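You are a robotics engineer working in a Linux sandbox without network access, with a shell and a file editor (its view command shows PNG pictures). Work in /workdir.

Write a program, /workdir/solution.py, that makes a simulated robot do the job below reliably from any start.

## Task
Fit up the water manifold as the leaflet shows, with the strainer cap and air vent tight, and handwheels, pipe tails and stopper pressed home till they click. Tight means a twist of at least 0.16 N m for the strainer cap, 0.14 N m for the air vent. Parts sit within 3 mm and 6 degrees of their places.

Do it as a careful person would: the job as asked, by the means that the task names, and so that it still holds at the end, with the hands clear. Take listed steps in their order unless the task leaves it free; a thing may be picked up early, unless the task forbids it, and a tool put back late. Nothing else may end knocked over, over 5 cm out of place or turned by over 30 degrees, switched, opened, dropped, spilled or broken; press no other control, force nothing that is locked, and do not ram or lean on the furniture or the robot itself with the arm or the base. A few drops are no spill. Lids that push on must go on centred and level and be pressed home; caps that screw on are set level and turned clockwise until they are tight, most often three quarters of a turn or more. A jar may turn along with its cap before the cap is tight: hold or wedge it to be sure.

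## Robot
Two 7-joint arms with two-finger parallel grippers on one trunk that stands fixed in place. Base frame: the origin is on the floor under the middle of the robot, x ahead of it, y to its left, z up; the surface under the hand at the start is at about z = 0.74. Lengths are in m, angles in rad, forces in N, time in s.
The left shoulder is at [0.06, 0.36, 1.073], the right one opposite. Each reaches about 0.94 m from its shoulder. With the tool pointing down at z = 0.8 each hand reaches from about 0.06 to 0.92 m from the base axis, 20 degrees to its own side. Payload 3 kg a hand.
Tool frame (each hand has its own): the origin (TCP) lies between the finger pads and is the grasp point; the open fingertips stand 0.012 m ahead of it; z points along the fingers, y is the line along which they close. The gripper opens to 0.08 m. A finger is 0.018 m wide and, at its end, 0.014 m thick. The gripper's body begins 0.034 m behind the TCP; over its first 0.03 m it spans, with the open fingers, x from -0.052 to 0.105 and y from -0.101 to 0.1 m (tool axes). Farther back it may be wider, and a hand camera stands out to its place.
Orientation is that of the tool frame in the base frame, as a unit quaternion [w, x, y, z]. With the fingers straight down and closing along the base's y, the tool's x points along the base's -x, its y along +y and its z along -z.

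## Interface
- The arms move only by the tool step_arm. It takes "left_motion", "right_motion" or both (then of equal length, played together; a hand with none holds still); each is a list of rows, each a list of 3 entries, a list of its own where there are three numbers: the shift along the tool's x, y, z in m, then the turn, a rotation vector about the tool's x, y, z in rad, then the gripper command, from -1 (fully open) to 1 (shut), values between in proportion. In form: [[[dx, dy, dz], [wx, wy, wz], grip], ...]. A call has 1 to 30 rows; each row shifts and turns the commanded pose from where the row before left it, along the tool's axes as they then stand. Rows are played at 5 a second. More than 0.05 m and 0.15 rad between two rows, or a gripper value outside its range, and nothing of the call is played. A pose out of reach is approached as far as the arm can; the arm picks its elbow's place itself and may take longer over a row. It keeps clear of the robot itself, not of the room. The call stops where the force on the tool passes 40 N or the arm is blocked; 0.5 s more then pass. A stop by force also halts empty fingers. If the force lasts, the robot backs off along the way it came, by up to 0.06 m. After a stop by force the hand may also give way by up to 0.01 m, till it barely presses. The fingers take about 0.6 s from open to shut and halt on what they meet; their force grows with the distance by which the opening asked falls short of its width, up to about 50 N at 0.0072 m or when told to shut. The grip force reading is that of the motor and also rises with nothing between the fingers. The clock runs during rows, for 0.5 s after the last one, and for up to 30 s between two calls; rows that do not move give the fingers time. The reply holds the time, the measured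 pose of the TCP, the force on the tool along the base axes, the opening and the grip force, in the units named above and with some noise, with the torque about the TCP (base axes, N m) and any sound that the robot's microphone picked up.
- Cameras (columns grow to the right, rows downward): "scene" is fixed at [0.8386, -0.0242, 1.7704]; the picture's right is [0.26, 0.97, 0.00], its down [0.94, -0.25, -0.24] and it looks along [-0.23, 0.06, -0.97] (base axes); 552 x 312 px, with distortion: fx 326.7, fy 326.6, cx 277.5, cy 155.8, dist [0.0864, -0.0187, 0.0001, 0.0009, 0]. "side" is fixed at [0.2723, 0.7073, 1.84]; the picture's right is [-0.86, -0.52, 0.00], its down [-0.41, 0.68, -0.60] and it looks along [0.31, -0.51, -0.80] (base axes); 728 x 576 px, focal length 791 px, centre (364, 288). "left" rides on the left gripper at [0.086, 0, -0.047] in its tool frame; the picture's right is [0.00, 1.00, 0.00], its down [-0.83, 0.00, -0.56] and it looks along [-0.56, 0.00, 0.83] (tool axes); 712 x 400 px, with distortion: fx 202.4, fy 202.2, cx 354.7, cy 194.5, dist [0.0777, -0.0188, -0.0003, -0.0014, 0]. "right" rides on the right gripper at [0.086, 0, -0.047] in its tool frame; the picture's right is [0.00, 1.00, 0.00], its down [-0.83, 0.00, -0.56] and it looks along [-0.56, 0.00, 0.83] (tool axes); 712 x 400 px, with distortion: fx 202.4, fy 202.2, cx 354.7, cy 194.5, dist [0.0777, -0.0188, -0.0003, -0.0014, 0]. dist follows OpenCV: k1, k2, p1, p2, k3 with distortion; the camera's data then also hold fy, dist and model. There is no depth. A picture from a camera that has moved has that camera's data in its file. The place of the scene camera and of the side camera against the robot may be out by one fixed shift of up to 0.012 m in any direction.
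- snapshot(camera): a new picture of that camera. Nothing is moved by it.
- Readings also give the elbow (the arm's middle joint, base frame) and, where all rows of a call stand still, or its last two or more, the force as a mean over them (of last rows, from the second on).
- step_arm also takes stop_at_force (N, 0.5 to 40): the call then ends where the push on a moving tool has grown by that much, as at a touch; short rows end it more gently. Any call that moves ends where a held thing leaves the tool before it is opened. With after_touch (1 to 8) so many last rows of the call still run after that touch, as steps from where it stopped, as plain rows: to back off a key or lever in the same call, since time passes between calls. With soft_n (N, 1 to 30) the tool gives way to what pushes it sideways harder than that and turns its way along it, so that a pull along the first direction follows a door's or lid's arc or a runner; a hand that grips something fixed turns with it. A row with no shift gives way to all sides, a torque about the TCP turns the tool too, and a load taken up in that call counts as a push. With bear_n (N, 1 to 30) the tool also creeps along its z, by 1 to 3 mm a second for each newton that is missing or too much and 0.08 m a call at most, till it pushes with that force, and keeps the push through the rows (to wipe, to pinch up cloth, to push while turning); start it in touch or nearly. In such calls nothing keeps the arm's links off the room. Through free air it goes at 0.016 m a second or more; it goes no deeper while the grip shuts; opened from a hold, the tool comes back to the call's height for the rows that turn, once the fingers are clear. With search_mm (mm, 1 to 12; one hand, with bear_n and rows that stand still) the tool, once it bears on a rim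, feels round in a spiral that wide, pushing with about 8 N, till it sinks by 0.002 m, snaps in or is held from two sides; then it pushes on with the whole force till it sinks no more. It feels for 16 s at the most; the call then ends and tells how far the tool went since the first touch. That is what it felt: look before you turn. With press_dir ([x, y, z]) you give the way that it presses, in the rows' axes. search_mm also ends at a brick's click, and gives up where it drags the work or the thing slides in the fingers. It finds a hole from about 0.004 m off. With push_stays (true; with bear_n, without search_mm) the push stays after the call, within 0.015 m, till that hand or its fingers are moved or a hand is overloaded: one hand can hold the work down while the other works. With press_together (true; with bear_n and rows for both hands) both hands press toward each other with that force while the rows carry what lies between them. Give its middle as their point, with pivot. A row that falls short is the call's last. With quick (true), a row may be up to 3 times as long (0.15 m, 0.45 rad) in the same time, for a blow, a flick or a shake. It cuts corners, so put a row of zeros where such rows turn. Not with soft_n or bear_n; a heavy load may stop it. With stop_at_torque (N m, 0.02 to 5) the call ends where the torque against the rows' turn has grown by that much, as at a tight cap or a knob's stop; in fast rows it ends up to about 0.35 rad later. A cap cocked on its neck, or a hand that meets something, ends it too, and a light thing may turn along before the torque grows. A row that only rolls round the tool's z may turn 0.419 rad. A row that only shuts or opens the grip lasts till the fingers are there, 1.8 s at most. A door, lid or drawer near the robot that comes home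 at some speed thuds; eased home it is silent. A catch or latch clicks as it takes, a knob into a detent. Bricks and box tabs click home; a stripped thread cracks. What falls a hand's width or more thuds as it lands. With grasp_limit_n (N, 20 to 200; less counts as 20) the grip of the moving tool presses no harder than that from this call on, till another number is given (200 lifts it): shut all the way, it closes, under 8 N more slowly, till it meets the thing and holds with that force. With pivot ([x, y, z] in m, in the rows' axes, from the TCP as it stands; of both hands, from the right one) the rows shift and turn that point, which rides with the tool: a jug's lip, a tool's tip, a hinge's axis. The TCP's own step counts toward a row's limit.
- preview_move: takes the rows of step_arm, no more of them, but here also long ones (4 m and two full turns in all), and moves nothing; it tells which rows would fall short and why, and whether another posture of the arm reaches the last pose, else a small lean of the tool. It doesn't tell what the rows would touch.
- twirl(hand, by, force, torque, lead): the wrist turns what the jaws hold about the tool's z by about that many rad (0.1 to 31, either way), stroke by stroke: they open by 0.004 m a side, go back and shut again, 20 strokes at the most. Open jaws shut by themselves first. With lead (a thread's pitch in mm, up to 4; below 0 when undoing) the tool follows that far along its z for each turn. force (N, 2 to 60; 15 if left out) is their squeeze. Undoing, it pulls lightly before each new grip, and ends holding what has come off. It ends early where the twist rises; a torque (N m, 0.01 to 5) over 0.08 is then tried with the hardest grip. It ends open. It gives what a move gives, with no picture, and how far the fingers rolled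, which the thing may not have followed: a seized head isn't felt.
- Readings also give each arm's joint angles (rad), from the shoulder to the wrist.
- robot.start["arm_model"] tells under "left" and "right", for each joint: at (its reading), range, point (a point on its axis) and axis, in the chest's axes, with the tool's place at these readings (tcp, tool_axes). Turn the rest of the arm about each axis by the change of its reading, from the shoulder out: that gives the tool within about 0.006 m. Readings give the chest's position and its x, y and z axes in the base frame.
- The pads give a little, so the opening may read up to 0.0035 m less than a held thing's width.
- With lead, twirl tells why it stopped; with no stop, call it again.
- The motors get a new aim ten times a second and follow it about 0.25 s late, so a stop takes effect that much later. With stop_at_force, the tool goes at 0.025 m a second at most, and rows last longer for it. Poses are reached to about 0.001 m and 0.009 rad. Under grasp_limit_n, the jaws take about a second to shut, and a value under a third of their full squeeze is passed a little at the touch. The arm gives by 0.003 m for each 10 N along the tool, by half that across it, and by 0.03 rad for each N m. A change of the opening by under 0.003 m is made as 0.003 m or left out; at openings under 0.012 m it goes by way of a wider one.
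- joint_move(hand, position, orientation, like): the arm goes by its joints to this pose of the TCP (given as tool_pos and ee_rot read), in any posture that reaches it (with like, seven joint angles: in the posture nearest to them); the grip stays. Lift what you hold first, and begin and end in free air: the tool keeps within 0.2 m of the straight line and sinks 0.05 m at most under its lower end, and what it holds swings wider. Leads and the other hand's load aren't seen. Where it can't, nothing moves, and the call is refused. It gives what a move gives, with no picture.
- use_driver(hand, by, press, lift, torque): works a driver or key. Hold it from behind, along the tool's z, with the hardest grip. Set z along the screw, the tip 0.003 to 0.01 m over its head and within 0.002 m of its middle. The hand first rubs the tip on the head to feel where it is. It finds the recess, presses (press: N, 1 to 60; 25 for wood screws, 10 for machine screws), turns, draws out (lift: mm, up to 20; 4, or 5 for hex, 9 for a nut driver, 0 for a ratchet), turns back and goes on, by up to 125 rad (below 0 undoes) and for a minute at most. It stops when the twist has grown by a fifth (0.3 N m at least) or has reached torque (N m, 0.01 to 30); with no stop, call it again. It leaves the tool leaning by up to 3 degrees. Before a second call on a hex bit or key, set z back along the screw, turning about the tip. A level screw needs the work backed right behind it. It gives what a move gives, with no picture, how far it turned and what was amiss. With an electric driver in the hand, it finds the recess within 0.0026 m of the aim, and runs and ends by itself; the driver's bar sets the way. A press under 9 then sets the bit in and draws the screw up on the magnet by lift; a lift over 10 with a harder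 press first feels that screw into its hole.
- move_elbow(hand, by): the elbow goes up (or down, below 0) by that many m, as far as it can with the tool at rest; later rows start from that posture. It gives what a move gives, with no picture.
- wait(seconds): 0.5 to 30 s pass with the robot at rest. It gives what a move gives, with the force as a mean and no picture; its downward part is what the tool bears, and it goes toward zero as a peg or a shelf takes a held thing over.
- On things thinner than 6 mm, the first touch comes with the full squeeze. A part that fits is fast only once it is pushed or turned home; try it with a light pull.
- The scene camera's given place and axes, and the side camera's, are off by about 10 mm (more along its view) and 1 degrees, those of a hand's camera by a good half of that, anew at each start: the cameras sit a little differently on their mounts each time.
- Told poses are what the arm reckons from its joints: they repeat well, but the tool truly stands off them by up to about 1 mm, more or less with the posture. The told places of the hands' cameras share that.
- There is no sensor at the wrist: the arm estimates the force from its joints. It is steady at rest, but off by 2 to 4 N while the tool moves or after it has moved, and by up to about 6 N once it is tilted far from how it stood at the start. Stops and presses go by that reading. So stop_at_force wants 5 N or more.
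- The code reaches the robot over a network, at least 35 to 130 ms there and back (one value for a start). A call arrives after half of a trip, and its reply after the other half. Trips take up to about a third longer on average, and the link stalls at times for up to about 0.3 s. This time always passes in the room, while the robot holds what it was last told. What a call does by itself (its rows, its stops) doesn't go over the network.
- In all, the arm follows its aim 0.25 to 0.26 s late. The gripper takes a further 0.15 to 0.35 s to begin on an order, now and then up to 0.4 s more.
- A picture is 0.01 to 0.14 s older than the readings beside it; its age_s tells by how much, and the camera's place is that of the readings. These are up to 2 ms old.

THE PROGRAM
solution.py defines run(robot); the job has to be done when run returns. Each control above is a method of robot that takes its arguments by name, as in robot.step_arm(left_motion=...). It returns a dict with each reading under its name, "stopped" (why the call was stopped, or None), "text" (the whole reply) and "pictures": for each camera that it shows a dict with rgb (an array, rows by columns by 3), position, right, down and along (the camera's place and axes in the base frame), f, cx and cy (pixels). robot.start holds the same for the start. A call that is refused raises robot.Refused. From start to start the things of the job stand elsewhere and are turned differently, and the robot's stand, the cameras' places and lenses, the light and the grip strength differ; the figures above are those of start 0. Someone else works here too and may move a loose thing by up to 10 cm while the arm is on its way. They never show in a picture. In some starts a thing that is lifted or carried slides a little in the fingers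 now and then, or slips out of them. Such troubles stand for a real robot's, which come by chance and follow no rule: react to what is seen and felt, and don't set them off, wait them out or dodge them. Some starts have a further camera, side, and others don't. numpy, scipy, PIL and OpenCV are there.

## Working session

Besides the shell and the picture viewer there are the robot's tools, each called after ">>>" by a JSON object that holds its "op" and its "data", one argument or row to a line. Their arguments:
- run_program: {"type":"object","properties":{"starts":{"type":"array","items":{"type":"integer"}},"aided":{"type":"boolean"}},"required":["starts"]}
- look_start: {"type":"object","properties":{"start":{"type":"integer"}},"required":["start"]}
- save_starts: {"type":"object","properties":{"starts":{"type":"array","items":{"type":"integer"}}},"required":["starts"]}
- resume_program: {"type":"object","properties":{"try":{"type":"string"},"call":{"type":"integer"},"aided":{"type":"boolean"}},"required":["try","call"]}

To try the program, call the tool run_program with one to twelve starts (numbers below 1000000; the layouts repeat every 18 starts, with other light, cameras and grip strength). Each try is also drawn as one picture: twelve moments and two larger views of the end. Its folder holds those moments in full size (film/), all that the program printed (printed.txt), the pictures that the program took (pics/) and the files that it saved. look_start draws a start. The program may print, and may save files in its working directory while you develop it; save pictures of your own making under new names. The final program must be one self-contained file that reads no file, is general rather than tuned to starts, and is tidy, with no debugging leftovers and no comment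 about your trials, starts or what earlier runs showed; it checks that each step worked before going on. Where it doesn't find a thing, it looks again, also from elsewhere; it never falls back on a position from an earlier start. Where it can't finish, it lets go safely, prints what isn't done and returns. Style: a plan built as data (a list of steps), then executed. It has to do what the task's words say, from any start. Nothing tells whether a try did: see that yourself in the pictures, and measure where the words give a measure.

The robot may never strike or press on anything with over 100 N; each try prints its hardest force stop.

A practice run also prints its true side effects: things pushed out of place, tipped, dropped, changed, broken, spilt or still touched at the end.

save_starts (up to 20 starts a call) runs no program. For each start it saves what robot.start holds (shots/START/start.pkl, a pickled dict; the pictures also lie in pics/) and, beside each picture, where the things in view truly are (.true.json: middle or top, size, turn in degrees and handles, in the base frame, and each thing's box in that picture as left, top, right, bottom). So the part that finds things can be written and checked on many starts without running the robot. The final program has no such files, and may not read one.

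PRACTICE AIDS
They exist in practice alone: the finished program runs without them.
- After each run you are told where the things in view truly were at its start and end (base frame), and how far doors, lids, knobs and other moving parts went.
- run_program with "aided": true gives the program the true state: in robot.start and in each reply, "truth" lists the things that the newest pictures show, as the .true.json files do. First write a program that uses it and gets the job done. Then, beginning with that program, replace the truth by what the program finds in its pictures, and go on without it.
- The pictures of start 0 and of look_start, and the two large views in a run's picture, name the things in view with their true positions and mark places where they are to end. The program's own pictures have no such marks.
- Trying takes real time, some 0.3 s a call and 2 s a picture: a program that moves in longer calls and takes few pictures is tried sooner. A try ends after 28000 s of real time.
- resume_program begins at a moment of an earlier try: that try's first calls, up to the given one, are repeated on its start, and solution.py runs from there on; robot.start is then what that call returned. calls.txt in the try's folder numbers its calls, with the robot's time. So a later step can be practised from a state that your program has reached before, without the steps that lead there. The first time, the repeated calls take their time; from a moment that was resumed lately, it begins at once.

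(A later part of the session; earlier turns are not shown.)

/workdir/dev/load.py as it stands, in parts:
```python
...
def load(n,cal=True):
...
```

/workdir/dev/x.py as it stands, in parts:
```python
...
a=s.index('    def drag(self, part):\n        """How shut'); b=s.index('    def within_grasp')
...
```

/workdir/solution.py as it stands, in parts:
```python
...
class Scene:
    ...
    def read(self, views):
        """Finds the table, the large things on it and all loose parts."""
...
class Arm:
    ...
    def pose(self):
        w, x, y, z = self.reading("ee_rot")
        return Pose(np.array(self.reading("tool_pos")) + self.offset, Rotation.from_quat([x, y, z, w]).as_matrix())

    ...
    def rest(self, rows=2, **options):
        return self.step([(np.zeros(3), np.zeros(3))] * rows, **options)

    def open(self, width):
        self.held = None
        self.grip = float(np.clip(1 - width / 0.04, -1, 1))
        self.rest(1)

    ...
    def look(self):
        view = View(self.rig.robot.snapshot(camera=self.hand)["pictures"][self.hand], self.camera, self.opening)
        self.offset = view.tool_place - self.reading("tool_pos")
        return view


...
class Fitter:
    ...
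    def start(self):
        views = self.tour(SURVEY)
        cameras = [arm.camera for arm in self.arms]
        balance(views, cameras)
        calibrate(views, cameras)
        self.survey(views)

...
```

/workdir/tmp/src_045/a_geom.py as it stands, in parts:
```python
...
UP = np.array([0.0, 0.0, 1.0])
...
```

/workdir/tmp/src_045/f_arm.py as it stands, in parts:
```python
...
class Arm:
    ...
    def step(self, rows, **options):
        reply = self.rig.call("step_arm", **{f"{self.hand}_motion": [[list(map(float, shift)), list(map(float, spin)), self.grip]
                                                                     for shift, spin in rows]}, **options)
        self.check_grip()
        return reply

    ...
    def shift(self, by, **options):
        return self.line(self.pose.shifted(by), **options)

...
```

```bash
cd /workdir; grep -n "twirl" runs/046_start269/log.txt | head; cat dev/hooks.py | head -120
```

```text
55:[153|374]    . twirl right {'by': 2, 'force': 20, 'torque': 0.32, 'lead': 1.5} [784.5 -33.4 820.3] F [-9.6, -6.2, -0.4] o 0.0543 ['fingers rolled: 2.007', 'strokes: 2']
59:[161|452]    . twirl right {'by': 31, 'force': 20, 'torque': 0.32, 'lead': 1.5} [792.1 -39.6 820.4] F [0.5, -0.1, 0.3] o 0.0798 ['fingers rolled: 9.599', 'strokes: 4']
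60:[162|517]    . twirl right {'by': 31, 'force': 20, 'torque': 0.32, 'lead': 1.5} [788.2 -40.  817.9] F [1.1, -0.2, 0.9] o 0.0573 ['fingers rolled: 9.599', 'strokes: 6', 'stopped: the twist at the wrist rose to the torque asked for']
87:[221|722]    . twirl left {'by': 31, 'force': 20, 'torque': 0.28, 'lead': 1.5} [561.2  49.  833.5] F [0.8, 0.1, -0.1] o 0.0423 ['fingers rolled: 19.129', 'strokes: 8', 'stopped: the twist at the wrist rose to the torque asked for']


# ======== development hooks (not part of the final program)
import pickle as _pk, time as _time, traceback as _tb
np.set_printoptions(precision=2, suppress=True, linewidth=220)
_G = dict(n=0, calls=0, depth=0, truth=None, fitter=None)
def _log(*a): print(f"[{_G['calls']}|{_G['fitter'].rig.reply['time'] if _G['fitter'] else 0:.0f}]" + ' ' * _G['depth'], *a)
def _ps(p): return 'None' if p is None else f"{p.place*1e3} z{p.axis}"
def _tool(p): return f"{np.round(p.place*1e3,1)} yaw {math.degrees(math.atan2(-p.axes[1,0],-p.axes[0,0])):.0f} tilt {math.degrees(math.acos(np.clip(-p.axes[2,2],-1,1))):.1f}"
_call = Rig.call
def _c(self, control, **k):
    _G['calls'] += 1
    r = _call(self, control, **k)
    h = k.get('hand') or ('left' if 'left_motion' in k else 'right')
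    q = r[h + '_joint angles']; arm = _G['fitter'].arms[h == 'right']
    with open('joints.txt', 'a') as jf: print(_G['calls'], h, *q, round(arm.posture(arm.pose.place, arm.pose.axis)[1], 2), round(arm.roll(arm.pose, near=q[6]), 2), round(tilt_of(-arm.pose.axis)), file=jf)
    opts = {a: b for a, b in k.items() if 'motion' not in a and a not in ('hand', 'press_dir')}
    t = [l[:150] for l in r['text'].split('\n') if not l.startswith(('left_', 'right_', 'chest', 'time', 'stops so far')) and 'joints allow' not in l]
    t = [l.split(':')[0] + ' FORCE' if 'force on the tool changed by as much' in l else l for l in t]
    if (opts or t) and not (control == 'move_elbow'):
        _log('  .', control, h, opts, np.array(r[h + '_tool_pos']) * 1e3, 'F', r[h + '_contact_force'], 'o', r[h + '_opening'], t)
    return r
Rig.call = _c
class _Spy:
    def __init__(s, robot): s.robot = robot; s.start = robot.start; s.Refused = robot.Refused
    def __getattr__(s, n): return getattr(s.robot, n)
    def snapshot(s, **k):
        r = s.robot.snapshot(**k); _G['calls'] += 1; _G['truth'] = r.get('truth'); _G['pic'] = r['pictures'][k['camera']]
        return r
_look = Arm.look
def _l(self):
    v = _look(self); v.reading = self.pose.shifted(-self.offset); v.n = _G['n']; _G['n'] += 1
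    p = dict(_G['pic']); p['jpg'] = cv2.imencode('.png', p.pop('rgb'))[1]
    sc = _G['fitter'].scene
    _pk.dump(dict(pic=p, hand=self.hand, opening=v.opening, cam=dict(self.camera.__dict__), truth=_G['truth'], call=_G['calls'], reading=(v.reading.place, v.reading.axes),
                  held=self.held and (self.held.name, self.hold.place, self.hold.axes), manifold=sc.manifold and (sc.manifold.place, sc.manifold.axes),
                  parts={q.name: (q.pose.place, q.pose.axes) for q in sc.parts if q.pose}), open(f'w{v.n:03d}.pkl', 'wb'))
    return v
Arm.look = _l
def _true(part, c):
    kind = 'handwheel' if 'wheel' in part.name else 'pipe tail' if 'tail' in part.name else 'blanking stopper' if 'stopper' in part.name else part.name
    T = [t for t in _G['truth'] or [] if t['name'] == kind]
    if not T: return ''
    t = min(T, key=lambda t: np.linalg.norm(c - t['centre'])); return f"| vs truth {(c - t['centre']) * 1e3} tilt {t['tilt']}"
def _wrap(cls, name, before=None, after=None):
    f = getattr(cls, name)
    if isinstance(cls.__dict__[name], staticmethod): f = (lambda h: lambda self, *a, **k: h(*a, **k))(f)
    def g(self, *a, **k):
        if before: _log(name, before(self, *a, **k))
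        _G['depth'] += 1
        try: r = f(self, *a, **k)
        finally: _G['depth'] -= 1
        if after: _log(name, '->', after(r, self, *a, **k))
        return r
    setattr(cls, name, g)
_wrap(Fitter, 'fit', lambda s, st: '==================== ' + st.part)
_wrap(Fitter, 'survey', lambda s, *a: '', lambda r, s, *a: f"manifold {_ps(s.scene.manifold)} " + '; '.join(f"{p.name} {None if p.pose is None else np.round(p.middle()*1e3).tolist()}" for p in s.scene.loose()))
_wrap(Fitter, 'confirm', None, lambda r, s, arm, p: f"w{_G['n']-1} {r} {_ps(p.pose)} {_true(p, p.middle()) if p.pose else ''}")
_wrap(Fitter, 'take', lambda s, g, p: f"{g.arm.hand} {p.name} {_tool(g.tool)} cost {g.cost:.1f} w {g.width*1e3:.0f}/{g.opening*1e3:.0f}")
_wrap(Fitter, 'put_down', lambda s, arm, nxt: f"{arm.hand} for {nxt.hand}", lambda r, s, arm, nxt: _tool(arm.pose))
_wrap(Fitter, 'hand_over', lambda s, g: g.hand)
_wrap(Planner, 'handing', None, lambda r, s, *a: f"{_tool(r[0])} take {_tool(r[1])}")
_wrap(Fitter, 'check_hold', None, lambda r, s, arm, v: f"w{v.n} {'SLID' if r else 'ok'} hold {_ps(arm.hold)} {_true(arm.held, arm.held.middle(Pose(v.tool_place, v.tool_axes) @ arm.hold))}")
_wrap(Fitter, 'measure_manifold', None, lambda r, s, arm, v: f"w{v.n} {'' if r else 'REFOUND'} {fit_score([v], manifold_probes, (m := s.scene.manifold)):.2f} {m.place[:2]*1e3} yaw {math.degrees(math.atan2(m.axes[1,0], m.axes[0,0])):.2f} off {arm.offset*1e3}")
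_wrap(Fitter, 'depth', None, lambda r, s, arm, st: f"{r*1e3:.1f} lateral {((arm.pose @ arm.hold).place - s.scene.manifold @ st.mouth)[:2]*1e3} {_tool(arm.pose)}")
_wrap(Fitter, 'see_in_seat', None, lambda r, s, arm, st: f"w{_G['n']-1} " + ('NOT SEEN' if r is None else f"rise {r*1e3:.1f} {_true(s.parts[st.part], s.parts[st.part].middle())}"))
_wrap(Fitter, 'regrip', lambda s, st: '')
_init = Fitter.__init__
def _i(self, robot): _init(self, robot); _G['fitter'] = self
Fitter.__init__ = _i
_run = run
def run(robot):
    import sys, io
    out = sys.stdout
    class Tee:
        def write(s, t): f.write(t); f.flush()
        def flush(s): pass
    f = open('log.txt', 'w'); sys.stdout = Tee()
    try: _run(_Spy(robot))
    except Exception: print(_tb.format_exc())
    finally: sys.stdout = out; f.close()
    print('\n'.join([l.rstrip()[:160] for l in open('log.txt') if not l.startswith('[')][-8:]))
```

```bash
cd /workdir; sed -n 44,70p runs/046_start269/log.txt | cut -c1-260; grep -h "twirl.*'by': 2," runs/04[56]_start*/log.txt | sed 's/.*lead.: 1.5}//' | cut -c1-150
```

```text
[142|346]  confirm -> w40 True [ 598.33 -143.41  739.95] z[0. 0. 1.] 
[142|346]  take right strainer cap [ 598.3 -143.4  760. ] yaw 50 tilt 0.0 cost 4.5 w 38/54
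[145|354]     . step_arm right {'stop_at_force': 9} [ 599.  -144.3  760. ] F [0.5, -0.2, -0.8] o 0.054 []
[149|360]  check_hold -> w41 ok hold [-0.18  0.   20.45] z[-0.01 -0.   -1.  ] 
[149|360]  measure_manifold -> w41  0.70 [669.45  10.62] yaw 176.42 off [-0.57  0.18 -0.06]
[150|363]    . step_arm right {'stop_at_force': 6} [787.4 -32.3 832.3] F [0.1, -0.1, -1.9] o 0.0366 []
[151|365]    . step_arm right {'stop_at_force': 6} [787.4 -32.4 826.1] F [0.5, 0.1, -2.0] o 0.0366 []
[152|366]    . step_arm right {'stop_at_force': 6} [787.2 -32.3 821.1] F [4.1, 1.5, -3.1] o 0.0363 ['stopped in row 3 (right hand) FORCE']
[152|366]  depth -> 3.4 lateral [-0.35 -0.03] [786.6 -32.1 821. ] yaw 49 tilt 0.5
[152|366]  depth -> 3.4 lateral [-0.35 -0.03] [786.6 -32.1 821. ] yaw 49 tilt 0.5
[152|366]  depth -> 3.4 lateral [-0.35 -0.03] [786.6 -32.1 821. ] yaw 49 tilt 0.5
[153|374]    . twirl right {'by': 2, 'force': 20, 'torque': 0.32, 'lead': 1.5} [784.5 -33.4 820.3] F [-9.6, -6.2, -0.4] o 0.0543 ['fingers rolled: 2.007', 'strokes: 2']
[154|376]    . step_arm right {'stop_at_force': 10} [783.9 -33.5 820.9] F [2.0, -1.5, -1.3] o 0.0555 ['stopped in row 5 (right hand) FORCE']
[156|380]    . step_arm right {'stop_at_force': 10} [783.6 -37.4 821. ] F [2.5, 0.5, -1.0] o 0.054 ['stopped in row 6 (right hand) FORCE']
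[158|383]    . step_arm right {'stop_at_force': 10} [782.4 -39.4 821. ] F [0.6, -0.7, 0.8] o 0.054 ['stopped in row 6 (right hand) FORCE']
[161|452]    . twirl right {'by': 31, 'force': 20, 'torque': 0.32, 'lead': 1.5} [792.1 -39.6 820.4] F [0.5, -0.1, 0.3] o 0.0798 ['fingers rolled: 9.599', 'strokes: 4']
[162|517]    . twirl right {'by': 31, 'force': 20, 'torque': 0.32, 'lead': 1.5} [788.2 -40.  817.9] F [1.1, -0.2, 0.9] o 0.0573 ['fingers rolled: 9.599', 'strokes: 6', 'stopped: the twist at the wrist rose to the torque asked for']
[164|520]    . step_arm right {'stop_at_force': 10} [788.1 -39.8 827.6] F [0.9, 0.3, -0.2] o 0.0534 []
[174|541]   measure_manifold -> w42 REFOUND 0.79 [689.46  34.44] yaw 157.67 off [-1.02  0.16 -0.22]
[174|541]  see_in_seat -> w45 rise -0.6 
[174|541] fit ==================== air vent
[183|566]  confirm -> w47 True [580.57 258.07 753.63] z[-0.78  0.62 -0.  ] 
[183|566]  take left air vent [565.  270.5 756.6] yaw 141 tilt 19.8 cost 3.1 w 28/44
[186|574]     . step_arm left {'stop_at_force': 9} [565.2 271.9 756.3] F [-0.1, -0.7, -0.3] o 0.0438 []
[188|576]  hand_over left
[188|576]   handing -> [530.  -15.9 893.1] yaw -90 tilt 49.9 take [ 0.  0. 41.] yaw -90 tilt 0.0
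[193|592]     . step_arm right {'stop_at_force': 10} [530.  -36.3 900.5] F [2.9, 0.7, -0.4] o 0.0441 []
 [ 750.5 -136.5  821.7] F [-1.1, 0.0, -0.4] o 0.0578 ['fingers rolled: 2.007', 'strokes: 3']
 [546.8 -92.1 820.7] F [0.8, 0.5, -0.3] o 0.0575 ['fingers rolled: 2.007', 'strokes: 2']
 [450.2  -7.7 819.7] F [0.6, -1.6, 0.2] o 0.058 ['fingers rolled: 2.007', 'strokes: 2']
 [696.7 -77.5 822.2] F [0.3, 1.3, 0.7] o 0.0578 ['fingers rolled: 2.007', 'strokes: 2']
 [ 719.2 -163.1  820.6] F [-0.5, 0.9, 2.0] o 0.0571 ['fingers rolled: 2.007', 'strokes: 2']
 [ 705.2 -241.8  820.4] F [-1.4, -0.5, 1.0] o 0.0568 ['fingers rolled: 2.007', 'strokes: 2']
 [656.6  54.3 820.5] F [1.3, 0.7, -0.3] o 0.0551 ['fingers rolled: 2.007', 'strokes: 2']
 [591.9 -13.7 820.3] F [-2.7, 1.4, 0.5] o 0.0575 ['fingers rolled: 2.007', 'strokes: 2']
 [660.2 -29.1 820.4] F [0.6, 0.1, 0.4] o 0.0576 ['fingers rolled: 2.007', 'strokes: 3']
 [487.9  42.1 820.5] F [0.4, 0.3, 1.3] o 0.0578 ['fingers rolled: 2.007', 'strokes: 3']
 [716.   57.9 820.4] F [-0.6, 1.4, 0.3] o 0.0574 ['fingers rolled: 2.007', 'strokes: 2']
 [747.2  67.4 819.3] F [0.0, 0.3, -1.1] o 0.0573 ['fingers rolled: 2.007', 'strokes: 2']
 [ 802.9 -133.4  819.5] F [0.4, 1.1, 1.7] o 0.0559 ['fingers rolled: 2.007', 'strokes: 3']
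 [487.3 -32.1 825.7] F [-1.2, 1.9, -1.6] o 0.0578 ['fingers rolled: 2.007', 'strokes: 2']
 [485.2 -34.9 819.7] F [-1.6, 0.8, -2.0] o 0.0581 ['fingers rolled: 2.007', 'strokes: 2']
 [513.9 -95.2 820.1] F [0.5, 0.7, 0.4] o 0.0579 ['fingers rolled: 2.007', 'strokes: 2']
 [ 723.7 -109.   820.4] F [-1.5, -1.9, 1.4] o 0.0584 ['fingers rolled: 2.007', 'strokes: 3']
 [ 714.6 -119.   819.9] F [1.0, -0.1, -0.1] o 0.0569 ['fingers rolled: 2.007', 'strokes: 3']
 [786.8 -35.6 819.1] F [-0.8, -1.1, 0.8] o 0.056 ['fingers rolled: 2.007', 'strokes: 2']
 [ 803.1 -132.9  821.5] F [0.0, 0.9, -0.8] o 0.0579 ['fingers rolled: 2.007', 'strokes: 3']
 [487.9 -33.6 820.6] F [-0.2, 1.0, -0.6] o 0.0576 ['fingers rolled: 2.007', 'strokes: 2']
 [514.1 -95.5 820.5] F [0.3, 2.1, 1.6] o 0.0576 ['fingers rolled: 2.007', 'strokes: 2']
 [ 723.9 -108.7  820. ] F [-0.7, -0.5, -3.2] o 0.0571 ['fingers rolled: 2.007', 'strokes: 3']
 [ 714.  -119.2  820. ] F [-0.3, 0.3, 1.2] o 0.0559 ['fingers rolled: 2.007', 'strokes: 3']
 [784.5 -33.4 820.3] F [-9.6, -6.2, -0.4] o 0.0543 ['fingers rolled: 2.007', 'strokes: 2']
```

```bash
cd /workdir; grep -h "twirl.*'by': 31," runs/04[56]_start*/log.txt | sed "s/.*torque.: \(0.[0-9]*\), .lead.: 1.5}/\1/; s/stopped: the twist at the wrist rose to the torque asked for/TIGHT/" | cut -c1-150; cat dev/resume.py
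```

```text
0.32 [ 749.9 -135.7  828.8] F [-1.1, -0.1, -0.1] o 0.0571 ['fingers rolled: 16.406', 'strokes: 6']
0.32 [ 749.7 -135.6  828.5] F [-1.3, -0.2, 0.2] o 0.0567 ['fingers rolled: 0.471', 'strokes: 2', 'TIGHT']
0.28 [718.9 106.7 833.3] F [0.4, 0.9, -0.2] o 0.0433 ['fingers rolled: 18.797', 'strokes: 8', 'TIGHT']
0.32 [546.7 -91.8 827. ] F [0.5, -0.5, -0.8] o 0.0575 ['fingers rolled: 16.581', 'strokes: 9', 'TIGHT']
0.28 [ 788.8 -130.9  836.6] F [1.8, 1.4, 0.2] o 0.0433 ['fingers rolled: 18.884', 'strokes: 8', 'TIGHT']
0.32 [449.2  -8.5 828.4] F [0.8, -1.7, 0.2] o 0.058 ['fingers rolled: 17.017', 'strokes: 8', 'TIGHT']
0.28 [694.3 -24.1 833.7] F [0.6, -1.6, -1.0] o 0.0422 ['fingers rolled: 16.581', 'strokes: 6']
0.28 [694.4 -24.6 833.1] F [0.1, 1.0, -0.5] o 0.0422 ['fingers rolled: 2.129', 'strokes: 3', 'TIGHT']
0.32 [696.7 -78.6 826.4] F [-0.3, 0.0, 0.3] o 0.0572 ['fingers rolled: 16.511', 'strokes: 9', 'TIGHT']
0.28 [464.1  -0.7 833.1] F [1.1, 0.8, 0.9] o 0.0423 ['fingers rolled: 18.151', 'strokes: 8', 'TIGHT']
0.32 [ 719.4 -162.8  827. ] F [-1.0, -0.3, 0.9] o 0.0571 ['fingers rolled: 16.232', 'strokes: 6']
0.32 [ 719.4 -162.3  827.1] F [-1.1, 0.8, 1.9] o 0.0569 ['fingers rolled: 0.768', 'strokes: 2', 'TIGHT']
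0.28 [ 478.2 -211.1  835.5] F [0.6, 1.4, 0.1] o 0.0427 ['fingers rolled: 18.85', 'strokes: 7']
0.28 [ 478.4 -211.6  835.4] F [0.2, -0.5, -0.6] o 0.0432 ['fingers rolled: 0.663', 'strokes: 2', 'TIGHT']
0.32 [ 705.  -241.9  828. ] F [-1.3, 1.8, -0.2] o 0.0568 ['fingers rolled: 16.406', 'strokes: 6']
0.32 [ 704.8 -242.   827.7] F [-1.8, 1.9, -0.9] o 0.056 ['fingers rolled: 0.192', 'strokes: 2', 'TIGHT']
0.28 [ 467.4 -181.2  834. ] F [1.2, -1.2, 1.0] o 0.0433 ['fingers rolled: 18.867', 'strokes: 8', 'TIGHT']
0.32 [656.5  54.3 826.1] F [-0.1, 0.8, -1.4] o 0.0572 ['fingers rolled: 16.755', 'strokes: 6']
0.32 [656.4  54.3 826.1] F [0.5, 0.7, -0.7] o 0.0572 ['fingers rolled: 0.017', 'strokes: 2', 'TIGHT']
0.28 [ 657.8 -190.6  838.9] F [-1.7, -0.4, 0.8] o 0.0429 ['fingers rolled: 18.692', 'strokes: 9', 'TIGHT']
0.32 [592.6 -12.6 827.1] F [-1.7, 1.1, 1.2] o 0.0567 ['fingers rolled: 16.877', 'strokes: 9', 'TIGHT']
0.28 [ 808.6 -116.4  833. ] F [-2.4, 0.5, -1.8] o 0.0424 ['fingers rolled: 17.279', 'strokes: 7']
0.28 [ 808.8 -116.7  832.8] F [0.3, -0.2, -0.4] o 0.0424 ['fingers rolled: 1.518', 'strokes: 4', 'TIGHT']
0.32 [660.3 -28.9 827.6] F [0.8, -0.2, 1.0] o 0.0572 ['fingers rolled: 16.406', 'strokes: 6']
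0.32 [660.4 -29.4 827.5] F [0.7, 0.7, 1.4] o 0.0568 ['fingers rolled: 0.471', 'strokes: 2', 'TIGHT']
0.28 [ 688.4 -272.4  834.1] F [-0.2, 0.1, 0.3] o 0.042 ['fingers rolled: 18.605', 'strokes: 9', 'TIGHT']
0.32 [488.5  42.1 827.8] F [-1.5, 1.4, 0.7] o 0.0571 ['fingers rolled: 16.755', 'strokes: 6']
0.32 [487.8  42.7 828.1] F [0.6, 0.9, -1.8] o 0.0571 ['fingers rolled: 0.977', 'strokes: 2', 'TIGHT']
0.28 [722.7 -27.1 833.5] F [-0.6, -0.1, -2.2] o 0.0422 ['fingers rolled: 18.675', 'strokes: 7']
0.28 [722.6 -27.5 833.5] F [-0.3, 1.8, -0.3] o 0.0425 ['fingers rolled: 0.035', 'strokes: 2', 'TIGHT']
0.32 [716.1  57.6 827.7] F [0.3, 0.3, 1.1] o 0.0571 ['fingers rolled: 16.86', 'strokes: 9', 'TIGHT']
0.28 [ 719.8 -187.2  833.1] F [-0.5, 0.2, -0.4] o 0.0423 ['fingers rolled: 18.727', 'strokes: 8', 'TIGHT']
0.32 [746.2  66.1 826.6] F [0.1, -0.5, -1.8] o 0.0573 ['fingers rolled: 16.773', 'strokes: 9', 'TIGHT']
0.28 [ 744.3 -178.9  830.9] F [0.3, 0.7, 1.1] o 0.044 ['fingers rolled: 18.186', 'strokes: 8', 'TIGHT']
0.32 [ 803.1 -131.6  826.9] F [-0.2, -0.4, 1.4] o 0.0576 ['fingers rolled: 16.406', 'strokes: 6']
0.32 [ 802.3 -132.   826.8] F [0.8, 0.6, 0.6] o 0.0572 ['fingers rolled: 0.785', 'strokes: 2', 'TIGHT']
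0.28 [ 557.7 -127.3  835. ] F [0.0, 0.2, 1.7] o 0.0422 ['fingers rolled: 18.71', 'strokes: 8', 'TIGHT']
0.32 [485.8 -32.3 839.7] F [-1.3, 0.7, -1.2] o 0.0 ['fingers rolled: 1.868', 'strokes: 2', 'stopped: the grip shut on nothing']
0.32 [485.1 -34.8 826.9] F [-0.6, 0.0, -1.7] o 0.0578 ['fingers rolled: 16.581', 'strokes: 6']
0.32 [485.  -34.9 827.1] F [-0.9, 0.5, -1.6] o 0.0581 ['fingers rolled: 0.89', 'strokes: 2', 'TIGHT']
0.28 [729.8 -16.4 833.6] F [0.9, 0.6, 1.3] o 0.0426 ['fingers rolled: 18.326', 'strokes: 7']
0.28 [729.8 -16.9 833.6] F [0.9, 0.0, 0.7] o 0.0433 ['fingers rolled: 0.838', 'strokes: 2', 'TIGHT']
0.32 [513.6 -95.5 826.2] F [1.4, -1.1, -0.6] o 0.0573 ['fingers rolled: 16.825', 'strokes: 8', 'TIGHT']
0.28 [ 757.5 -126.6  832.7] F [0.1, 1.6, 0.4] o 0.0435 ['fingers rolled: 18.692', 'strokes: 9', 'TIGHT']
0.32 [ 723.7 -109.2  827.8] F [0.0, -1.9, 2.5] o 0.0568 ['fingers rolled: 16.406', 'strokes: 6']
0.32 [ 723.5 -108.9  827.6] F [-1.1, -0.8, 3.1] o 0.0561 ['fingers rolled: 0.733', 'strokes: 2', 'TIGHT']
0.28 [493.3 -32.5 839.6] F [-2.2, -2.1, 1.9] o 0.0 ['fingers rolled: 3.142', 'strokes: 2', 'stopped: the grip shut on nothing']
0.28 [492.8 -28.6 834.3] F [-0.1, -1.5, 0.1] o 0.0422 ['fingers rolled: 18.78', 'strokes: 8', 'TIGHT']
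0.32 [ 714.4 -118.5  828. ] F [1.9, -0.7, -0.4] o 0.0578 ['fingers rolled: 16.406', 'strokes: 6']
0.32 [ 714.  -119.   828.7] F [-0.2, -1.3, 0.8] o 0.0575 ['fingers rolled: 0.646', 'strokes: 2', 'TIGHT']
0.28 [700.3 126.2 831.3] F [-1.0, -0.9, -0.9] o 0.0426 ['fingers rolled: 18.605', 'strokes: 9', 'TIGHT']
0.32 [786.8 -38.5 826.6] F [-1.8, -0.3, 1.0] o 0.0568 ['fingers rolled: 15.882', 'strokes: 6']
0.32 [786.8 -38.6 827. ] F [0.6, -0.7, 1.1] o 0.0563 ['fingers rolled: 0.977', 'strokes: 2', 'TIGHT']
0.28 [542.5 -17.2 832. ] F [0.9, 2.3, 1.6] o 0.0437 ['fingers rolled: 18.972', 'strokes: 8', 'TIGHT']
0.32 [ 803.  -133.9  827.7] F [-0.5, -1.0, -1.7] o 0.0569 ['fingers rolled: 16.232', 'strokes: 6']
0.32 [ 803.1 -134.6  827.4] F [0.7, -1.3, 0.6] o 0.0566 ['fingers rolled: 0.559', 'strokes: 2', 'TIGHT']
0.28 [ 558.1 -127.3  834.4] F [0.9, -1.5, -1.3] o 0.0435 ['fingers rolled: 18.5', 'strokes: 7']
0.28 [ 558.2 -126.4  834.3] F [-0.4, -2.7, -0.7] o 0.0425 ['fingers rolled: 0.192', 'strokes: 2', 'TIGHT']
0.32 [487.4 -34.5 827.3] F [0.0, 0.5, 0.2] o 0.0576 ['fingers rolled: 16.581', 'strokes: 9', 'TIGHT']
0.28 [731.7 -17.7 837.5] F [0.2, -0.4, -1.8] o 0.0424 ['fingers rolled: 16.93', 'strokes: 6']
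0.28 [731.7 -17.3 836.8] F [1.4, -1.2, -0.6] o 0.0432 ['fingers rolled: 1.85', 'strokes: 4', 'TIGHT']
0.32 [513.7 -95.5 827.5] F [1.6, 0.5, 0.6] o 0.057 ['fingers rolled: 16.703', 'strokes: 8', 'TIGHT']
0.28 [ 756.8 -124.9  832.3] F [1.5, -0.7, 0.8] o 0.0426 ['fingers rolled: 18.85', 'strokes: 7']
0.28 [ 757.5 -125.1  832.9] F [0.9, -1.3, 0.6] o 0.0426 ['fingers rolled: 0.401', 'strokes: 2', 'TIGHT']
0.32 [ 723.6 -108.6  827.7] F [0.0, -1.0, -1.3] o 0.0578 ['fingers rolled: 16.406', 'strokes: 6']
0.32 [ 723.8 -108.3  827.7] F [-1.5, 0.8, -2.1] o 0.0581 ['fingers rolled: 0.803', 'strokes: 2', 'TIGHT']
0.28 [491.4 -28.6 832.5] F [-0.6, -0.6, 0.3] o 0.0429 ['fingers rolled: 18.518', 'strokes: 9', 'TIGHT']
0.32 [ 714.4 -120.   827.2] F [1.0, 0.8, 0.4] o 0.0576 ['fingers rolled: 16.406', 'strokes: 6']
0.32 [ 714.2 -119.3  827.6] F [0.6, -0.2, 1.3] o 0.0578 ['fingers rolled: 1.03', 'strokes: 2', 'TIGHT']
0.28 [702.2 124.1 835.5] F [0.3, 1.4, 0.1] o 0.0434 ['fingers rolled: 18.727', 'strokes: 8', 'TIGHT']
0.32 [792.1 -39.6 820.4] F [0.5, -0.1, 0.3] o 0.0798 ['fingers rolled: 9.599', 'strokes: 4']
0.32 [788.2 -40.  817.9] F [1.1, -0.2, 0.9] o 0.0573 ['fingers rolled: 9.599', 'strokes: 6', 'TIGHT']
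0.28 [561.2  49.  833.5] F [0.8, 0.1, -0.1] o 0.0423 ['fingers rolled: 19.129', 'strokes: 8', 'TIGHT']


# scratch: go on from a state in which most parts are fitted
_MODEL = {'left': {'point': [[0.06, 0.36, 0.0]]}, 'right': {'point': [[0.06, -0.36, 0.0]]}}
def _run(robot):
    robot.start.setdefault('arm_model', _MODEL)
    f = Fitter(robot)
    views = f.tour(SURVEY)
    cams = [a.camera for a in f.arms]
    balance(views, cams); calibrate(views, cams)
    f.scene.move_manifold(find_manifold(views))
    steps = [s for ss in leaflet_plan() for s in ss]
    for s in steps:
        if s.part not in TODO + MISSING: f.parts[s.part].pose, f.parts[s.part].fitted = f.planner.seat(s), True
    f.scene.read(views)
    f.work_through([s for s in steps if s.part in TODO])
    f.stand_back()
    print('done')
```

```bash
cd /workdir; cat > tmp/x1.py <<'EOF'


def _run(robot):
    robot.start.setdefault('arm_model', {'left': {'point': [[0.06,0.36,0.0]]}, 'right': {'point': [[0.06,-0.36,0.0]]}})
    f = Fitter(robot); arm = f.arms[1]
    def st(tag):
        r = f.rig.reply
        print(tag, np.round(np.array(r['right_tool_pos'])*1e3,1), 'F', r['right_contact_force'], 'M', r['right_moment'], 'o', r['right_opening'], 'ff', r['right_finger_force'], 'y', np.round(arm.pose.axes[:,1],2))
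    st('start')
    arm.look()
    arm.rest(3); st('rest')
    arm.look()
EOF
cat src/*.py dev/hooks.py tmp/x1.py > solution.py; python -c "import ast;ast.parse(open('solution.py').read())"; grep -n "twirl\|step_arm" runs/04[0-2]_start137/log.txt | grep -A8 "'by': 2," | cut -c1-220 | head -40
```

```text
(no output)
```

>>> {"op": "resume_program", "data": {
  "try": "046_start269",
  "call": 153
}}

```text
start 269: the program ran to its end; ended at 375 s after 3 calls; force stops 1, the hardest at 40 N; side effects: manifold strainer cap is still touched; picture: runs/047_start269/film.png
truly, at the start (base frame, m): water manifold middle [0.693, 0.017, 0.776], turned 172.0 degrees; strainer middle [0.82, 0.415, 0.776], turned -90.0 degrees; strainer cap middle [0.82, 0.345, 0.763], turned -90.0 degrees; air vent middle [0.559, 0.277, 0.754], turned -129.0 degrees; handwheel middle [0.943, 0.292, 0.753], turned 149.0 degrees; pipe tail middle [0.714, -0.384, 0.798], turned -90.0 degrees; handwheel middle [0.824, 0.285, 0.761], turned -58.0 degrees; pipe tail middle [0.634, -0.254, 0.798], turned -90.0 degrees; handwheel middle [0.879, 0.506, 0.753], turned -165.0 degrees; pipe tail middle [0.714, -0.254, 0.798], turned -90.0 degrees; handwheel middle [0.692, 0.316, 0.761], turned 102.0 degrees; blanking stopper middle [0.773, -0.294, 0.759], turned 57.0 degrees; pipe board middle [0.714, -0.314, 0.752], turned -90.0 degrees; orange work t-shirt middle [0.712, -0.569, 0.784], its own corners (two of the hem, then the upper outer ends) [[0.72, -0.662, 0.743], [0.694, -0.558, 0.742], [0.841, -0.649, 0.752], [0.653, -0.637, 0.741]], the middle of its top edge [0.744, -0.458, 0.745], 12% lying open
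truly, at the end (base frame, m): water manifold middle [0.675, 0.011, 0.776], turned 177.0 degrees; strainer middle [0.792, -0.031, 0.792], turned -158.0 degrees; strainer cap middle [0.793, -0.03, 0.816], turned 151.0 degrees; air vent middle [0.559, 0.277, 0.754], turned -129.0 degrees; handwheel middle [0.943, 0.292, 0.753], turned 149.0 degrees; pipe tail middle [0.714, -0.384, 0.798], turned -90.0 degrees; handwheel middle [0.824, 0.285, 0.761], turned -58.0 degrees; pipe tail middle [0.634, -0.254, 0.798], turned -90.0 degrees; handwheel middle [0.879, 0.506, 0.753], turned -165.0 degrees; pipe tail middle [0.714, -0.254, 0.798], turned -90.0 degrees; handwheel middle [0.692, 0.316, 0.761], turned 102.0 degrees; blanking stopper middle [0.773, -0.294, 0.759], turned 57.0 degrees; leaflet middle [0.988, -0.001, 0.873], turned -89.0 degrees; pipe board middle [0.714, -0.314, 0.752], turned -90.0 degrees; valve parts board middle [0.755, 0.35, 0.744], turned -90.0 degrees
start [784.6 -33.  820.3] F [-9.6, -6.2, -0.4] M [-0.22, 0.14, 0.04] o 0.0543 ff 0.0 y [0.92 0.39 0.03]
rest [784.6 -33.  820.3] F [-9.8, -6.2, -0.4] M [-0.2, 0.12, 0.05] o 0.0543 ff 0.2 y [0.92 0.39 0.03]
```

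```bash
cd /workdir; ls runs/047_start269 runs/047_start269/pics; cat dev/load.py | head -30; python - <<'EOF'
import cv2,pickle
d=pickle.load(open('/workdir/runs/047_start269/w001.pkl','rb'))
im=cv2.imdecode(d['pic']['jpg'],1)[:,:,::-1]
cv2.imwrite('/workdir/tmp/a.png',cv2.resize(im[120:400,200:520],None,fx=3,fy=3,interpolation=cv2.INTER_CUBIC))
EOF
```

```text
runs/047_start269:
calls.txt
film
film.png
joints.txt
log.txt
pics
printed.txt
solution.py
w000.pkl
w001.pkl

runs/047_start269/pics:
184_right.json
184_right.png
186_right.json
186_right.png
import glob,pickle,os,sys,types,time
import numpy as np
np.set_printoptions(precision=3,suppress=True,linewidth=200)
def source(): return ''.join(open(f).read() for f in sorted(glob.glob('/workdir/src/*.py')))
S=types.ModuleType('S'); sys.modules['S']=S
open('/workdir/tmp/_src.py','w').write(source())
exec(compile(source(),'/workdir/tmp/_src.py','exec'),S.__dict__)
def folder(n): return glob.glob(f'/workdir/runs/00[78]_start{n}')[0]
def load(n,cal=True):
    cams={h:S.Camera() for h in S.HANDS}; d=folder(n)
    if cal:
        c=pickle.load(open(d+'/cal.pkl','rb'))
        for h in cams: cams[h].__dict__.update(c[h])
    vs=[]
    for f in sorted(glob.glob(d+'/v*.pkl')):
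        h='left' if '_left' in os.path.basename(f) else 'right'
        v=S.View(pickle.load(open(f,'rb')),cams[h],0.08); v.name=os.path.basename(f)[1:-4]; v.hand=h; vs.append(v)
    if cal: S.balance([v for v in vs if 'sur' in v.name],cams.values())
    T=[]
    for t in pickle.load(open(d+'/truth.pkl','rb')):
        if not any(u['name']==t['name'] and np.linalg.norm(np.subtract(u['centre'],t['centre']))<0.012 for u in T): T.append(t)
    return cams,vs,T
import cv2
PAL=np.array([(120,170,220),(150,160,80),(255,255,255),(0,0,0),(130,130,130),(0,0,0),(0,0,0),(0,120,170),(90,0,90),(255,0,0),(0,220,0),(0,255,255),(0,0,255),(0,0,0),(0,0,0)],np.float32)
def classpic(v): return (np.einsum('chw,ck->hwk',v.shades/255.,PAL)*(0.6+0.4*v.free[...,None])+(1-v.free[...,None])*np.array([90,0,90])).astype(np.uint8)
def sheet(ims,cols,path='/workdir/tmp/a.png',scale=1):
    H=max(a.shape[0] for a in ims);W=max(a.shape[1] for a in ims)
    ims=[np.pad(a,((0,H-a.shape[0]),(0,W-a.shape[1]),(0,0))) for a in ims]
    while len(ims)%cols: ims.append(np.zeros_like(ims[0]))
    a=np.vstack([np.hstack(ims[i:i+cols]) for i in range(0,len(ims),cols)])
```

View /workdir/tmp/a.png

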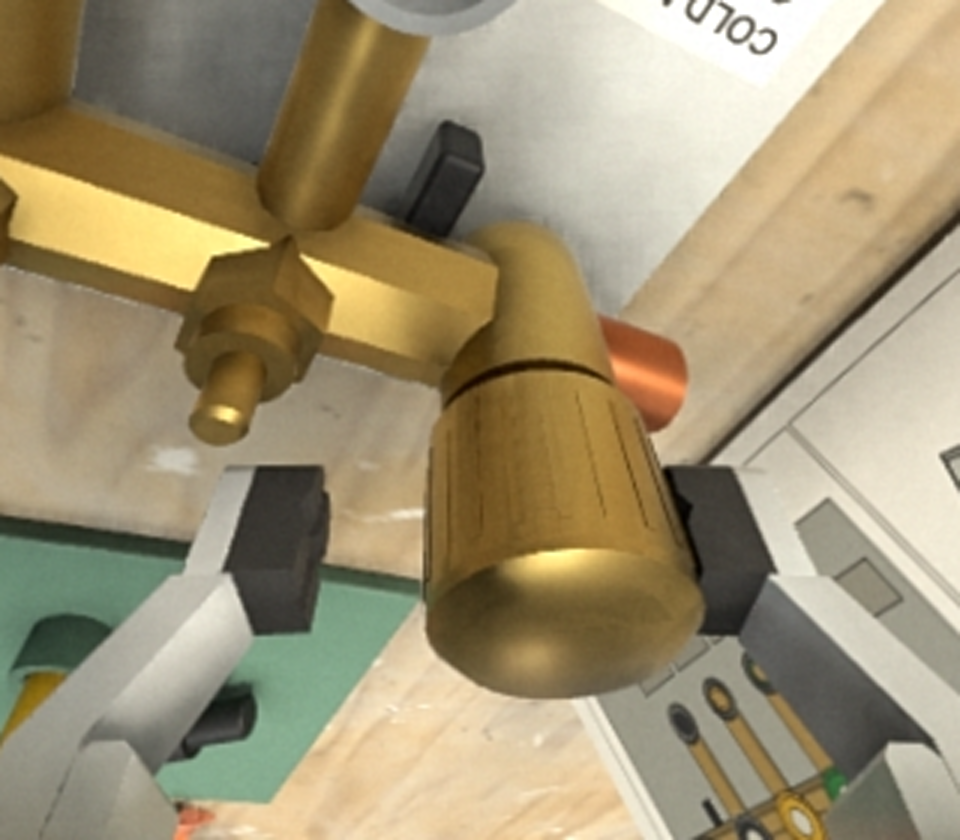

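```bash
cd /workdir; cat > tmp/xh.py <<'EOF'


def _run(robot):
    robot.start.setdefault('arm_model', {'left': {'point': [[0.06,0.36,0.0]]}, 'right': {'point': [[0.06,-0.36,0.0]]}})
    f = Fitter(robot); arm = f.arms[1]
    def st(tag):
        r = f.rig.reply
        print(tag, np.round(np.array(r['right_tool_pos'])*1e3,1), 'F', r['right_contact_force'], 'M', r['right_moment'], 'o', r['right_opening'], 'ff', r['right_finger_force'], 'y', np.round(arm.pose.axes[:,1],2))
    st('start')
EOF
cat > tmp/x1.py <<'EOF'
    arm.open(0.054); st('open')
    arm.rest(3); st('rest')
EOF
cat > tmp/mk.sh <<'EOF'
cd /workdir; cat src/*.py dev/hooks.py tmp/xh.py tmp/x1.py > solution.py; python -c "import ast;ast.parse(open('solution.py').read())"
EOF
bash tmp/mk.sh
```

```text
(no output)
```

>>> {"op": "resume_program", "data": {
  "try": "046_start269",
  "call": 152
}}

```text
start 269: the program ran to its end; ended at 369 s after 2 calls; force stops 1, the hardest at 40 N; side effects: manifold strainer cap is still touched; picture: runs/048_start269/film.png
truly, at the start (base frame, m): water manifold middle [0.693, 0.017, 0.776], turned 172.0 degrees; strainer middle [0.82, 0.415, 0.776], turned -90.0 degrees; strainer cap middle [0.82, 0.345, 0.763], turned -90.0 degrees; air vent middle [0.559, 0.277, 0.754], turned -129.0 degrees; handwheel middle [0.943, 0.292, 0.753], turned 149.0 degrees; pipe tail middle [0.714, -0.384, 0.798], turned -90.0 degrees; handwheel middle [0.824, 0.285, 0.761], turned -58.0 degrees; pipe tail middle [0.634, -0.254, 0.798], turned -90.0 degrees; handwheel middle [0.879, 0.506, 0.753], turned -165.0 degrees; pipe tail middle [0.714, -0.254, 0.798], turned -90.0 degrees; handwheel middle [0.692, 0.316, 0.761], turned 102.0 degrees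; blanking stopper middle [0.773, -0.294, 0.759], turned 57.0 degrees; pipe board middle [0.714, -0.314, 0.752], turned -90.0 degrees; orange work t-shirt middle [0.712, -0.569, 0.784], its own corners (two of the hem, then the upper outer ends) [[0.72, -0.662, 0.743], [0.694, -0.558, 0.742], [0.841, -0.649, 0.752], [0.653, -0.637, 0.741]], the middle of its top edge [0.744, -0.458, 0.745], 12% lying open
truly, at the end (base frame, m): water manifold middle [0.665, 0.013, 0.776], turned 177.0 degrees; strainer middle [0.782, -0.029, 0.792], turned -158.0 degrees; strainer cap middle [0.783, -0.029, 0.816], turned -94.0 degrees; air vent middle [0.559, 0.277, 0.754], turned -129.0 degrees; handwheel middle [0.943, 0.292, 0.753], turned 149.0 degrees; pipe tail middle [0.714, -0.384, 0.798], turned -90.0 degrees; handwheel middle [0.824, 0.285, 0.761], turned -58.0 degrees; pipe tail middle [0.634, -0.254, 0.798], turned -90.0 degrees; handwheel middle [0.879, 0.506, 0.753], turned -165.0 degrees; pipe tail middle [0.714, -0.254, 0.798], turned -90.0 degrees; handwheel middle [0.692, 0.316, 0.761], turned 102.0 degrees; blanking stopper middle [0.773, -0.294, 0.759], turned 57.0 degrees; leaflet middle [0.988, -0.001, 0.873], turned -89.0 degrees; pipe board middle [0.714, -0.314, 0.752], turned -90.0 degrees; valve parts board middle [0.755, 0.35, 0.744], turned -90.0 degrees
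start [787.3 -32.3 821.3] F [4.1, 1.5, -3.1] M [-0.35, -0.17, 0.22] o 0.0363 ff 43.9 y [-0.75  0.66  0.01]
open [789.3 -35.2 821.4] F [7.4, -4.5, -2.3] M [-0.01, 0.02, 0.12] o 0.0534 ff 0.1 y [-0.74  0.67  0.01]
rest [789.3 -35.2 821.4] F [7.4, -4.6, -2.3] M [-0.01, 0.02, 0.13] o 0.0534 ff 0.1 y [-0.74  0.67  0.01]
```

```bash
cd /workdir; for d in runs/04[56]_start* runs/03[0-9]_start137; do echo -n "$d: "; awk '/take .* strainer cap/{f=1} /twirl/{if(f){exit}} f&&/stop_at_force.: 6/{for(i=1;i<=NF;i++) if($i=="o") o=o" "$(i+1)} END{print o}' $d/log.txt | awk '{print $(NF-2),$(NF-1),$NF}'; done 2>/dev/null; sed -n 135,152p runs/046_start269/calls.txt | tr '\n' ';'
```

```text
runs/045_start234: 0.0378 0.0378 0.0378
runs/045_start235: 0.0377 0.0377 0.0374
runs/045_start236: 0.0378 0.0378 0.0378
runs/045_start237: 0.0375 0.0375 0.0375
runs/045_start238: 0.0377 0.0377 0.0377
runs/045_start239: 0.0372 0.0372 0.0369
runs/045_start240: 0.0361 0.0361 0.0361
runs/045_start241: 0.0377 0.0377 0.0374
runs/045_start242: 0.0378 0.0378 0.0378
runs/045_start243: 0.0379 0.0379 0.0379
runs/045_start244: 0.0377 0.0377 0.0374
runs/045_start245: 0.0374 0.0374 0.0374
runs/046_start246: 0.0369 0.0369 0.0363
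runs/046_start247: 0.038 0.038 0.0376
runs/046_start248: 0.0378 0.0378 0.0378
runs/046_start249: 0.038 0.038 0.038
runs/046_start250: 0.0374 0.0374 0.0372
runs/046_start251: 0.037 0.037 0.0367
runs/046_start264: 0.038 0.038 0.038
runs/046_start265: 0.038 0.038 0.0376
runs/046_start266: 0.0378 0.0378 0.0374
runs/046_start267: 0.0373 0.0373 0.0373
runs/046_start268: 0.0374 0.0374 0.0367
runs/046_start269: 0.0366 0.0366 0.0363
runs/037_start137: 0.0381 0.0381 0.0381
runs/038_start137: runs/039_start137: 0.0376 0.0376 0.0376
135 331.4 s step_arm;136 332.6 s step_arm;137 333.9 s step_arm;138 340.6 s step_arm;139 341.5 s move_elbow;140 342.4 s step_arm;141 346.4 s step_arm;142 346.5 s snapshot;143 350.4 s step_arm;144 351.6 s step_arm;145 353.7 s step_arm;146 355.1 s step_arm;147 356.3 s step_arm;148 360.2 s step_arm;149 360.3 s snapshot;150 363.4 s step_arm;151 364.6 s step_arm;152 365.9 s step_arm;
```

>>> {"op": "resume_program", "data": {
  "try": "046_start269",
  "call": 146
}}

```text
start 269: the program ran to its end; ended at 357 s after 2 calls; force stops 1, the hardest at 40 N; side effects: none; picture: runs/049_start269/film.png
truly, at the start (base frame, m): water manifold middle [0.693, 0.017, 0.776], turned 172.0 degrees; strainer middle [0.82, 0.415, 0.776], turned -90.0 degrees; strainer cap middle [0.82, 0.345, 0.763], turned -90.0 degrees; air vent middle [0.559, 0.277, 0.754], turned -129.0 degrees; handwheel middle [0.943, 0.292, 0.753], turned 149.0 degrees; pipe tail middle [0.714, -0.384, 0.798], turned -90.0 degrees; handwheel middle [0.824, 0.285, 0.761], turned -58.0 degrees; pipe tail middle [0.634, -0.254, 0.798], turned -90.0 degrees; handwheel middle [0.879, 0.506, 0.753], turned -165.0 degrees; pipe tail middle [0.714, -0.254, 0.798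], turned -90.0 degrees; handwheel middle [0.692, 0.316, 0.761], turned 102.0 degrees; blanking stopper middle [0.773, -0.294, 0.759], turned 57.0 degrees; pipe board middle [0.714, -0.314, 0.752], turned -90.0 degrees; orange work t-shirt middle [0.712, -0.569, 0.784], its own corners (two of the hem, then the upper outer ends) [[0.72, -0.662, 0.743], [0.694, -0.558, 0.742], [0.841, -0.649, 0.752], [0.653, -0.637, 0.741]], the middle of its top edge [0.744, -0.458, 0.745], 12% lying open
truly, at the end (base frame, m): water manifold middle [0.67, 0.01, 0.776], turned 176.0 degrees; strainer middle [0.787, -0.033, 0.792], turned -158.0 degrees; strainer cap middle [0.599, -0.144, 0.755], turned -91.0 degrees; air vent middle [0.559, 0.277, 0.754], turned -129.0 degrees; handwheel middle [0.943, 0.292, 0.753], turned 149.0 degrees; pipe tail middle [0.714, -0.384, 0.798], turned -90.0 degrees; handwheel middle [0.824, 0.285, 0.761], turned -58.0 degrees; pipe tail middle [0.634, -0.254, 0.798], turned -90.0 degrees; handwheel middle [0.879, 0.506, 0.753], turned -165.0 degrees; pipe tail middle [0.714, -0.254, 0.798], turned -90.0 degrees; handwheel middle [0.692, 0.316, 0.761], turned 102.0 degrees; blanking stopper middle [0.773, -0.294, 0.759], turned 57.0 degrees; pipe board middle [0.714, -0.314, 0.752], turned -90.0 degrees; valve parts board middle [0.755, 0.35, 0.744], turned -90.0 degrees; leaflet middle [0.988, -0.001, 0.873], turned -89.0 degrees; orange work t-shirt middle [0.712, -0.569, 0.784], its own corners (two of the hem, then the upper outer ends) [[0.72, -0.662, 0.743], [0.694, -0.558, 0.742], [0.841, -0.649, 0.752], [0.653, -0.637, 0.741]], the middle of its top edge [0.744, -0.458, 0.745], 12% lying open
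start [ 599.  -144.1  760.1] F [0.7, -0.3, -0.8] M [-0.09, 0.06, 0.13] o 0.0366 ff 44.0 y [-0.77  0.64 -0.  ]
open [ 599.  -144.1  760.1] F [0.7, -0.3, -0.8] M [-0.12, 0.06, 0.12] o 0.0537 ff 0.1 y [-0.77  0.64 -0.  ]
rest [ 599.  -144.1  760.1] F [0.7, -0.3, -0.9] M [-0.11, 0.07, 0.11] o 0.0537 ff 0.1 y [-0.77  0.64 -0.  ]
```

```bash
cd /workdir; cat > tmp/x1.py <<'EOF'
    Z = np.zeros(3)
    for k, way in enumerate((1, -1, -1, 1)):
        arm.step([((way * 0.002, 0, 0), Z)] * 4 + [(Z, Z)] * 2); st(f'slide {k}')
    arm.shift(0.01 * UP, stride=0.0025, stop_at_force=10); st('lift')
EOF
bash tmp/mk.sh
```

```text
(no output)
```

>>> {"op": "resume_program", "data": {
  "try": "046_start269",
  "call": 153
}}

```text
start 269: the program ran to its end; ended at 383 s after 5 calls; force stops 0; side effects: manifold strainer cap is still touched; picture: runs/050_start269/film.png
truly, at the start (base frame, m): water manifold middle [0.693, 0.017, 0.776], turned 172.0 degrees; strainer middle [0.82, 0.415, 0.776], turned -90.0 degrees; strainer cap middle [0.82, 0.345, 0.763], turned -90.0 degrees; air vent middle [0.559, 0.277, 0.754], turned -129.0 degrees; handwheel middle [0.943, 0.292, 0.753], turned 149.0 degrees; pipe tail middle [0.714, -0.384, 0.798], turned -90.0 degrees; handwheel middle [0.824, 0.285, 0.761], turned -58.0 degrees; pipe tail middle [0.634, -0.254, 0.798], turned -90.0 degrees; handwheel middle [0.879, 0.506, 0.753], turned -165.0 degrees; pipe tail middle [0.714, -0.254, 0.798], turned -90.0 degrees; handwheel middle [0.692, 0.316, 0.761], turned 102.0 degrees; blanking stopper middle [0.773, -0.294, 0.759], turned 57.0 degrees; pipe board middle [0.714, -0.314, 0.752], turned -90.0 degrees; orange work t-shirt middle [0.712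, -0.569, 0.784], its own corners (two of the hem, then the upper outer ends) [[0.72, -0.662, 0.743], [0.694, -0.558, 0.742], [0.841, -0.649, 0.752], [0.653, -0.637, 0.741]], the middle of its top edge [0.744, -0.458, 0.745], 12% lying open
truly, at the end (base frame, m): water manifold middle [0.676, 0.011, 0.776], turned 177.0 degrees; strainer cap middle [0.794, -0.031, 0.816], turned 151.0 degrees; air vent middle [0.559, 0.277, 0.754], turned -129.0 degrees; handwheel middle [0.943, 0.292, 0.753], turned 149.0 degrees; pipe tail middle [0.714, -0.384, 0.798], turned -90.0 degrees; handwheel middle [0.824, 0.285, 0.761], turned -58.0 degrees; pipe tail middle [0.634, -0.254, 0.798], turned -90.0 degrees; handwheel middle [0.879, 0.506, 0.753], turned -165.0 degrees; pipe tail middle [0.714, -0.254, 0.798], turned -90.0 degrees; handwheel middle [0.692, 0.316, 0.761], turned 102.0 degrees; blanking stopper middle [0.773, -0.294, 0.759], turned 57.0 degrees; leaflet middle [0.988, -0.001, 0.873], turned -89.0 degrees; pipe board middle [0.714, -0.314, 0.752], turned -90.0 degrees; valve parts board middle [0.755, 0.35, 0.744], turned -90.0 degrees
start [784.6 -33.  820.3] F [-9.6, -6.2, -0.4] M [-0.22, 0.14, 0.04] o 0.0543 ff 0.0 y [0.92 0.39 0.03]
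slide 0 [784.8 -30.7 820.3] F [2.3, -10.4, -0.9] M [-0.17, 0.22, 0.01] o 0.0552 ff 0.2 y [0.92 0.39 0.04]
slide 1 [784.8 -30.8 820.3] F [-0.9, 0.5, -1.7] M [-0.29, 0.21, 0.09] o 0.0555 ff 0.0 y [0.92 0.39 0.04]
slide 2 [785.8 -33.6 820.3] F [-8.1, 7.9, -1.7] M [-0.51, 0.2, 0.14] o 0.0549 ff 0.1 y [0.92 0.4  0.04]
slide 3 [785.8 -33.5 820.3] F [-3.5, -3.8, -1.1] M [-0.38, 0.26, 0.05] o 0.0549 ff 0.0 y [0.92 0.39 0.04]
lift [785.5 -33.6 820.5] F [0.3, -1.8, -2.7] M [-0.3, 0.42, 0.05] o 0.0552 ff 0.1 y [0.92 0.39 0.03]
```

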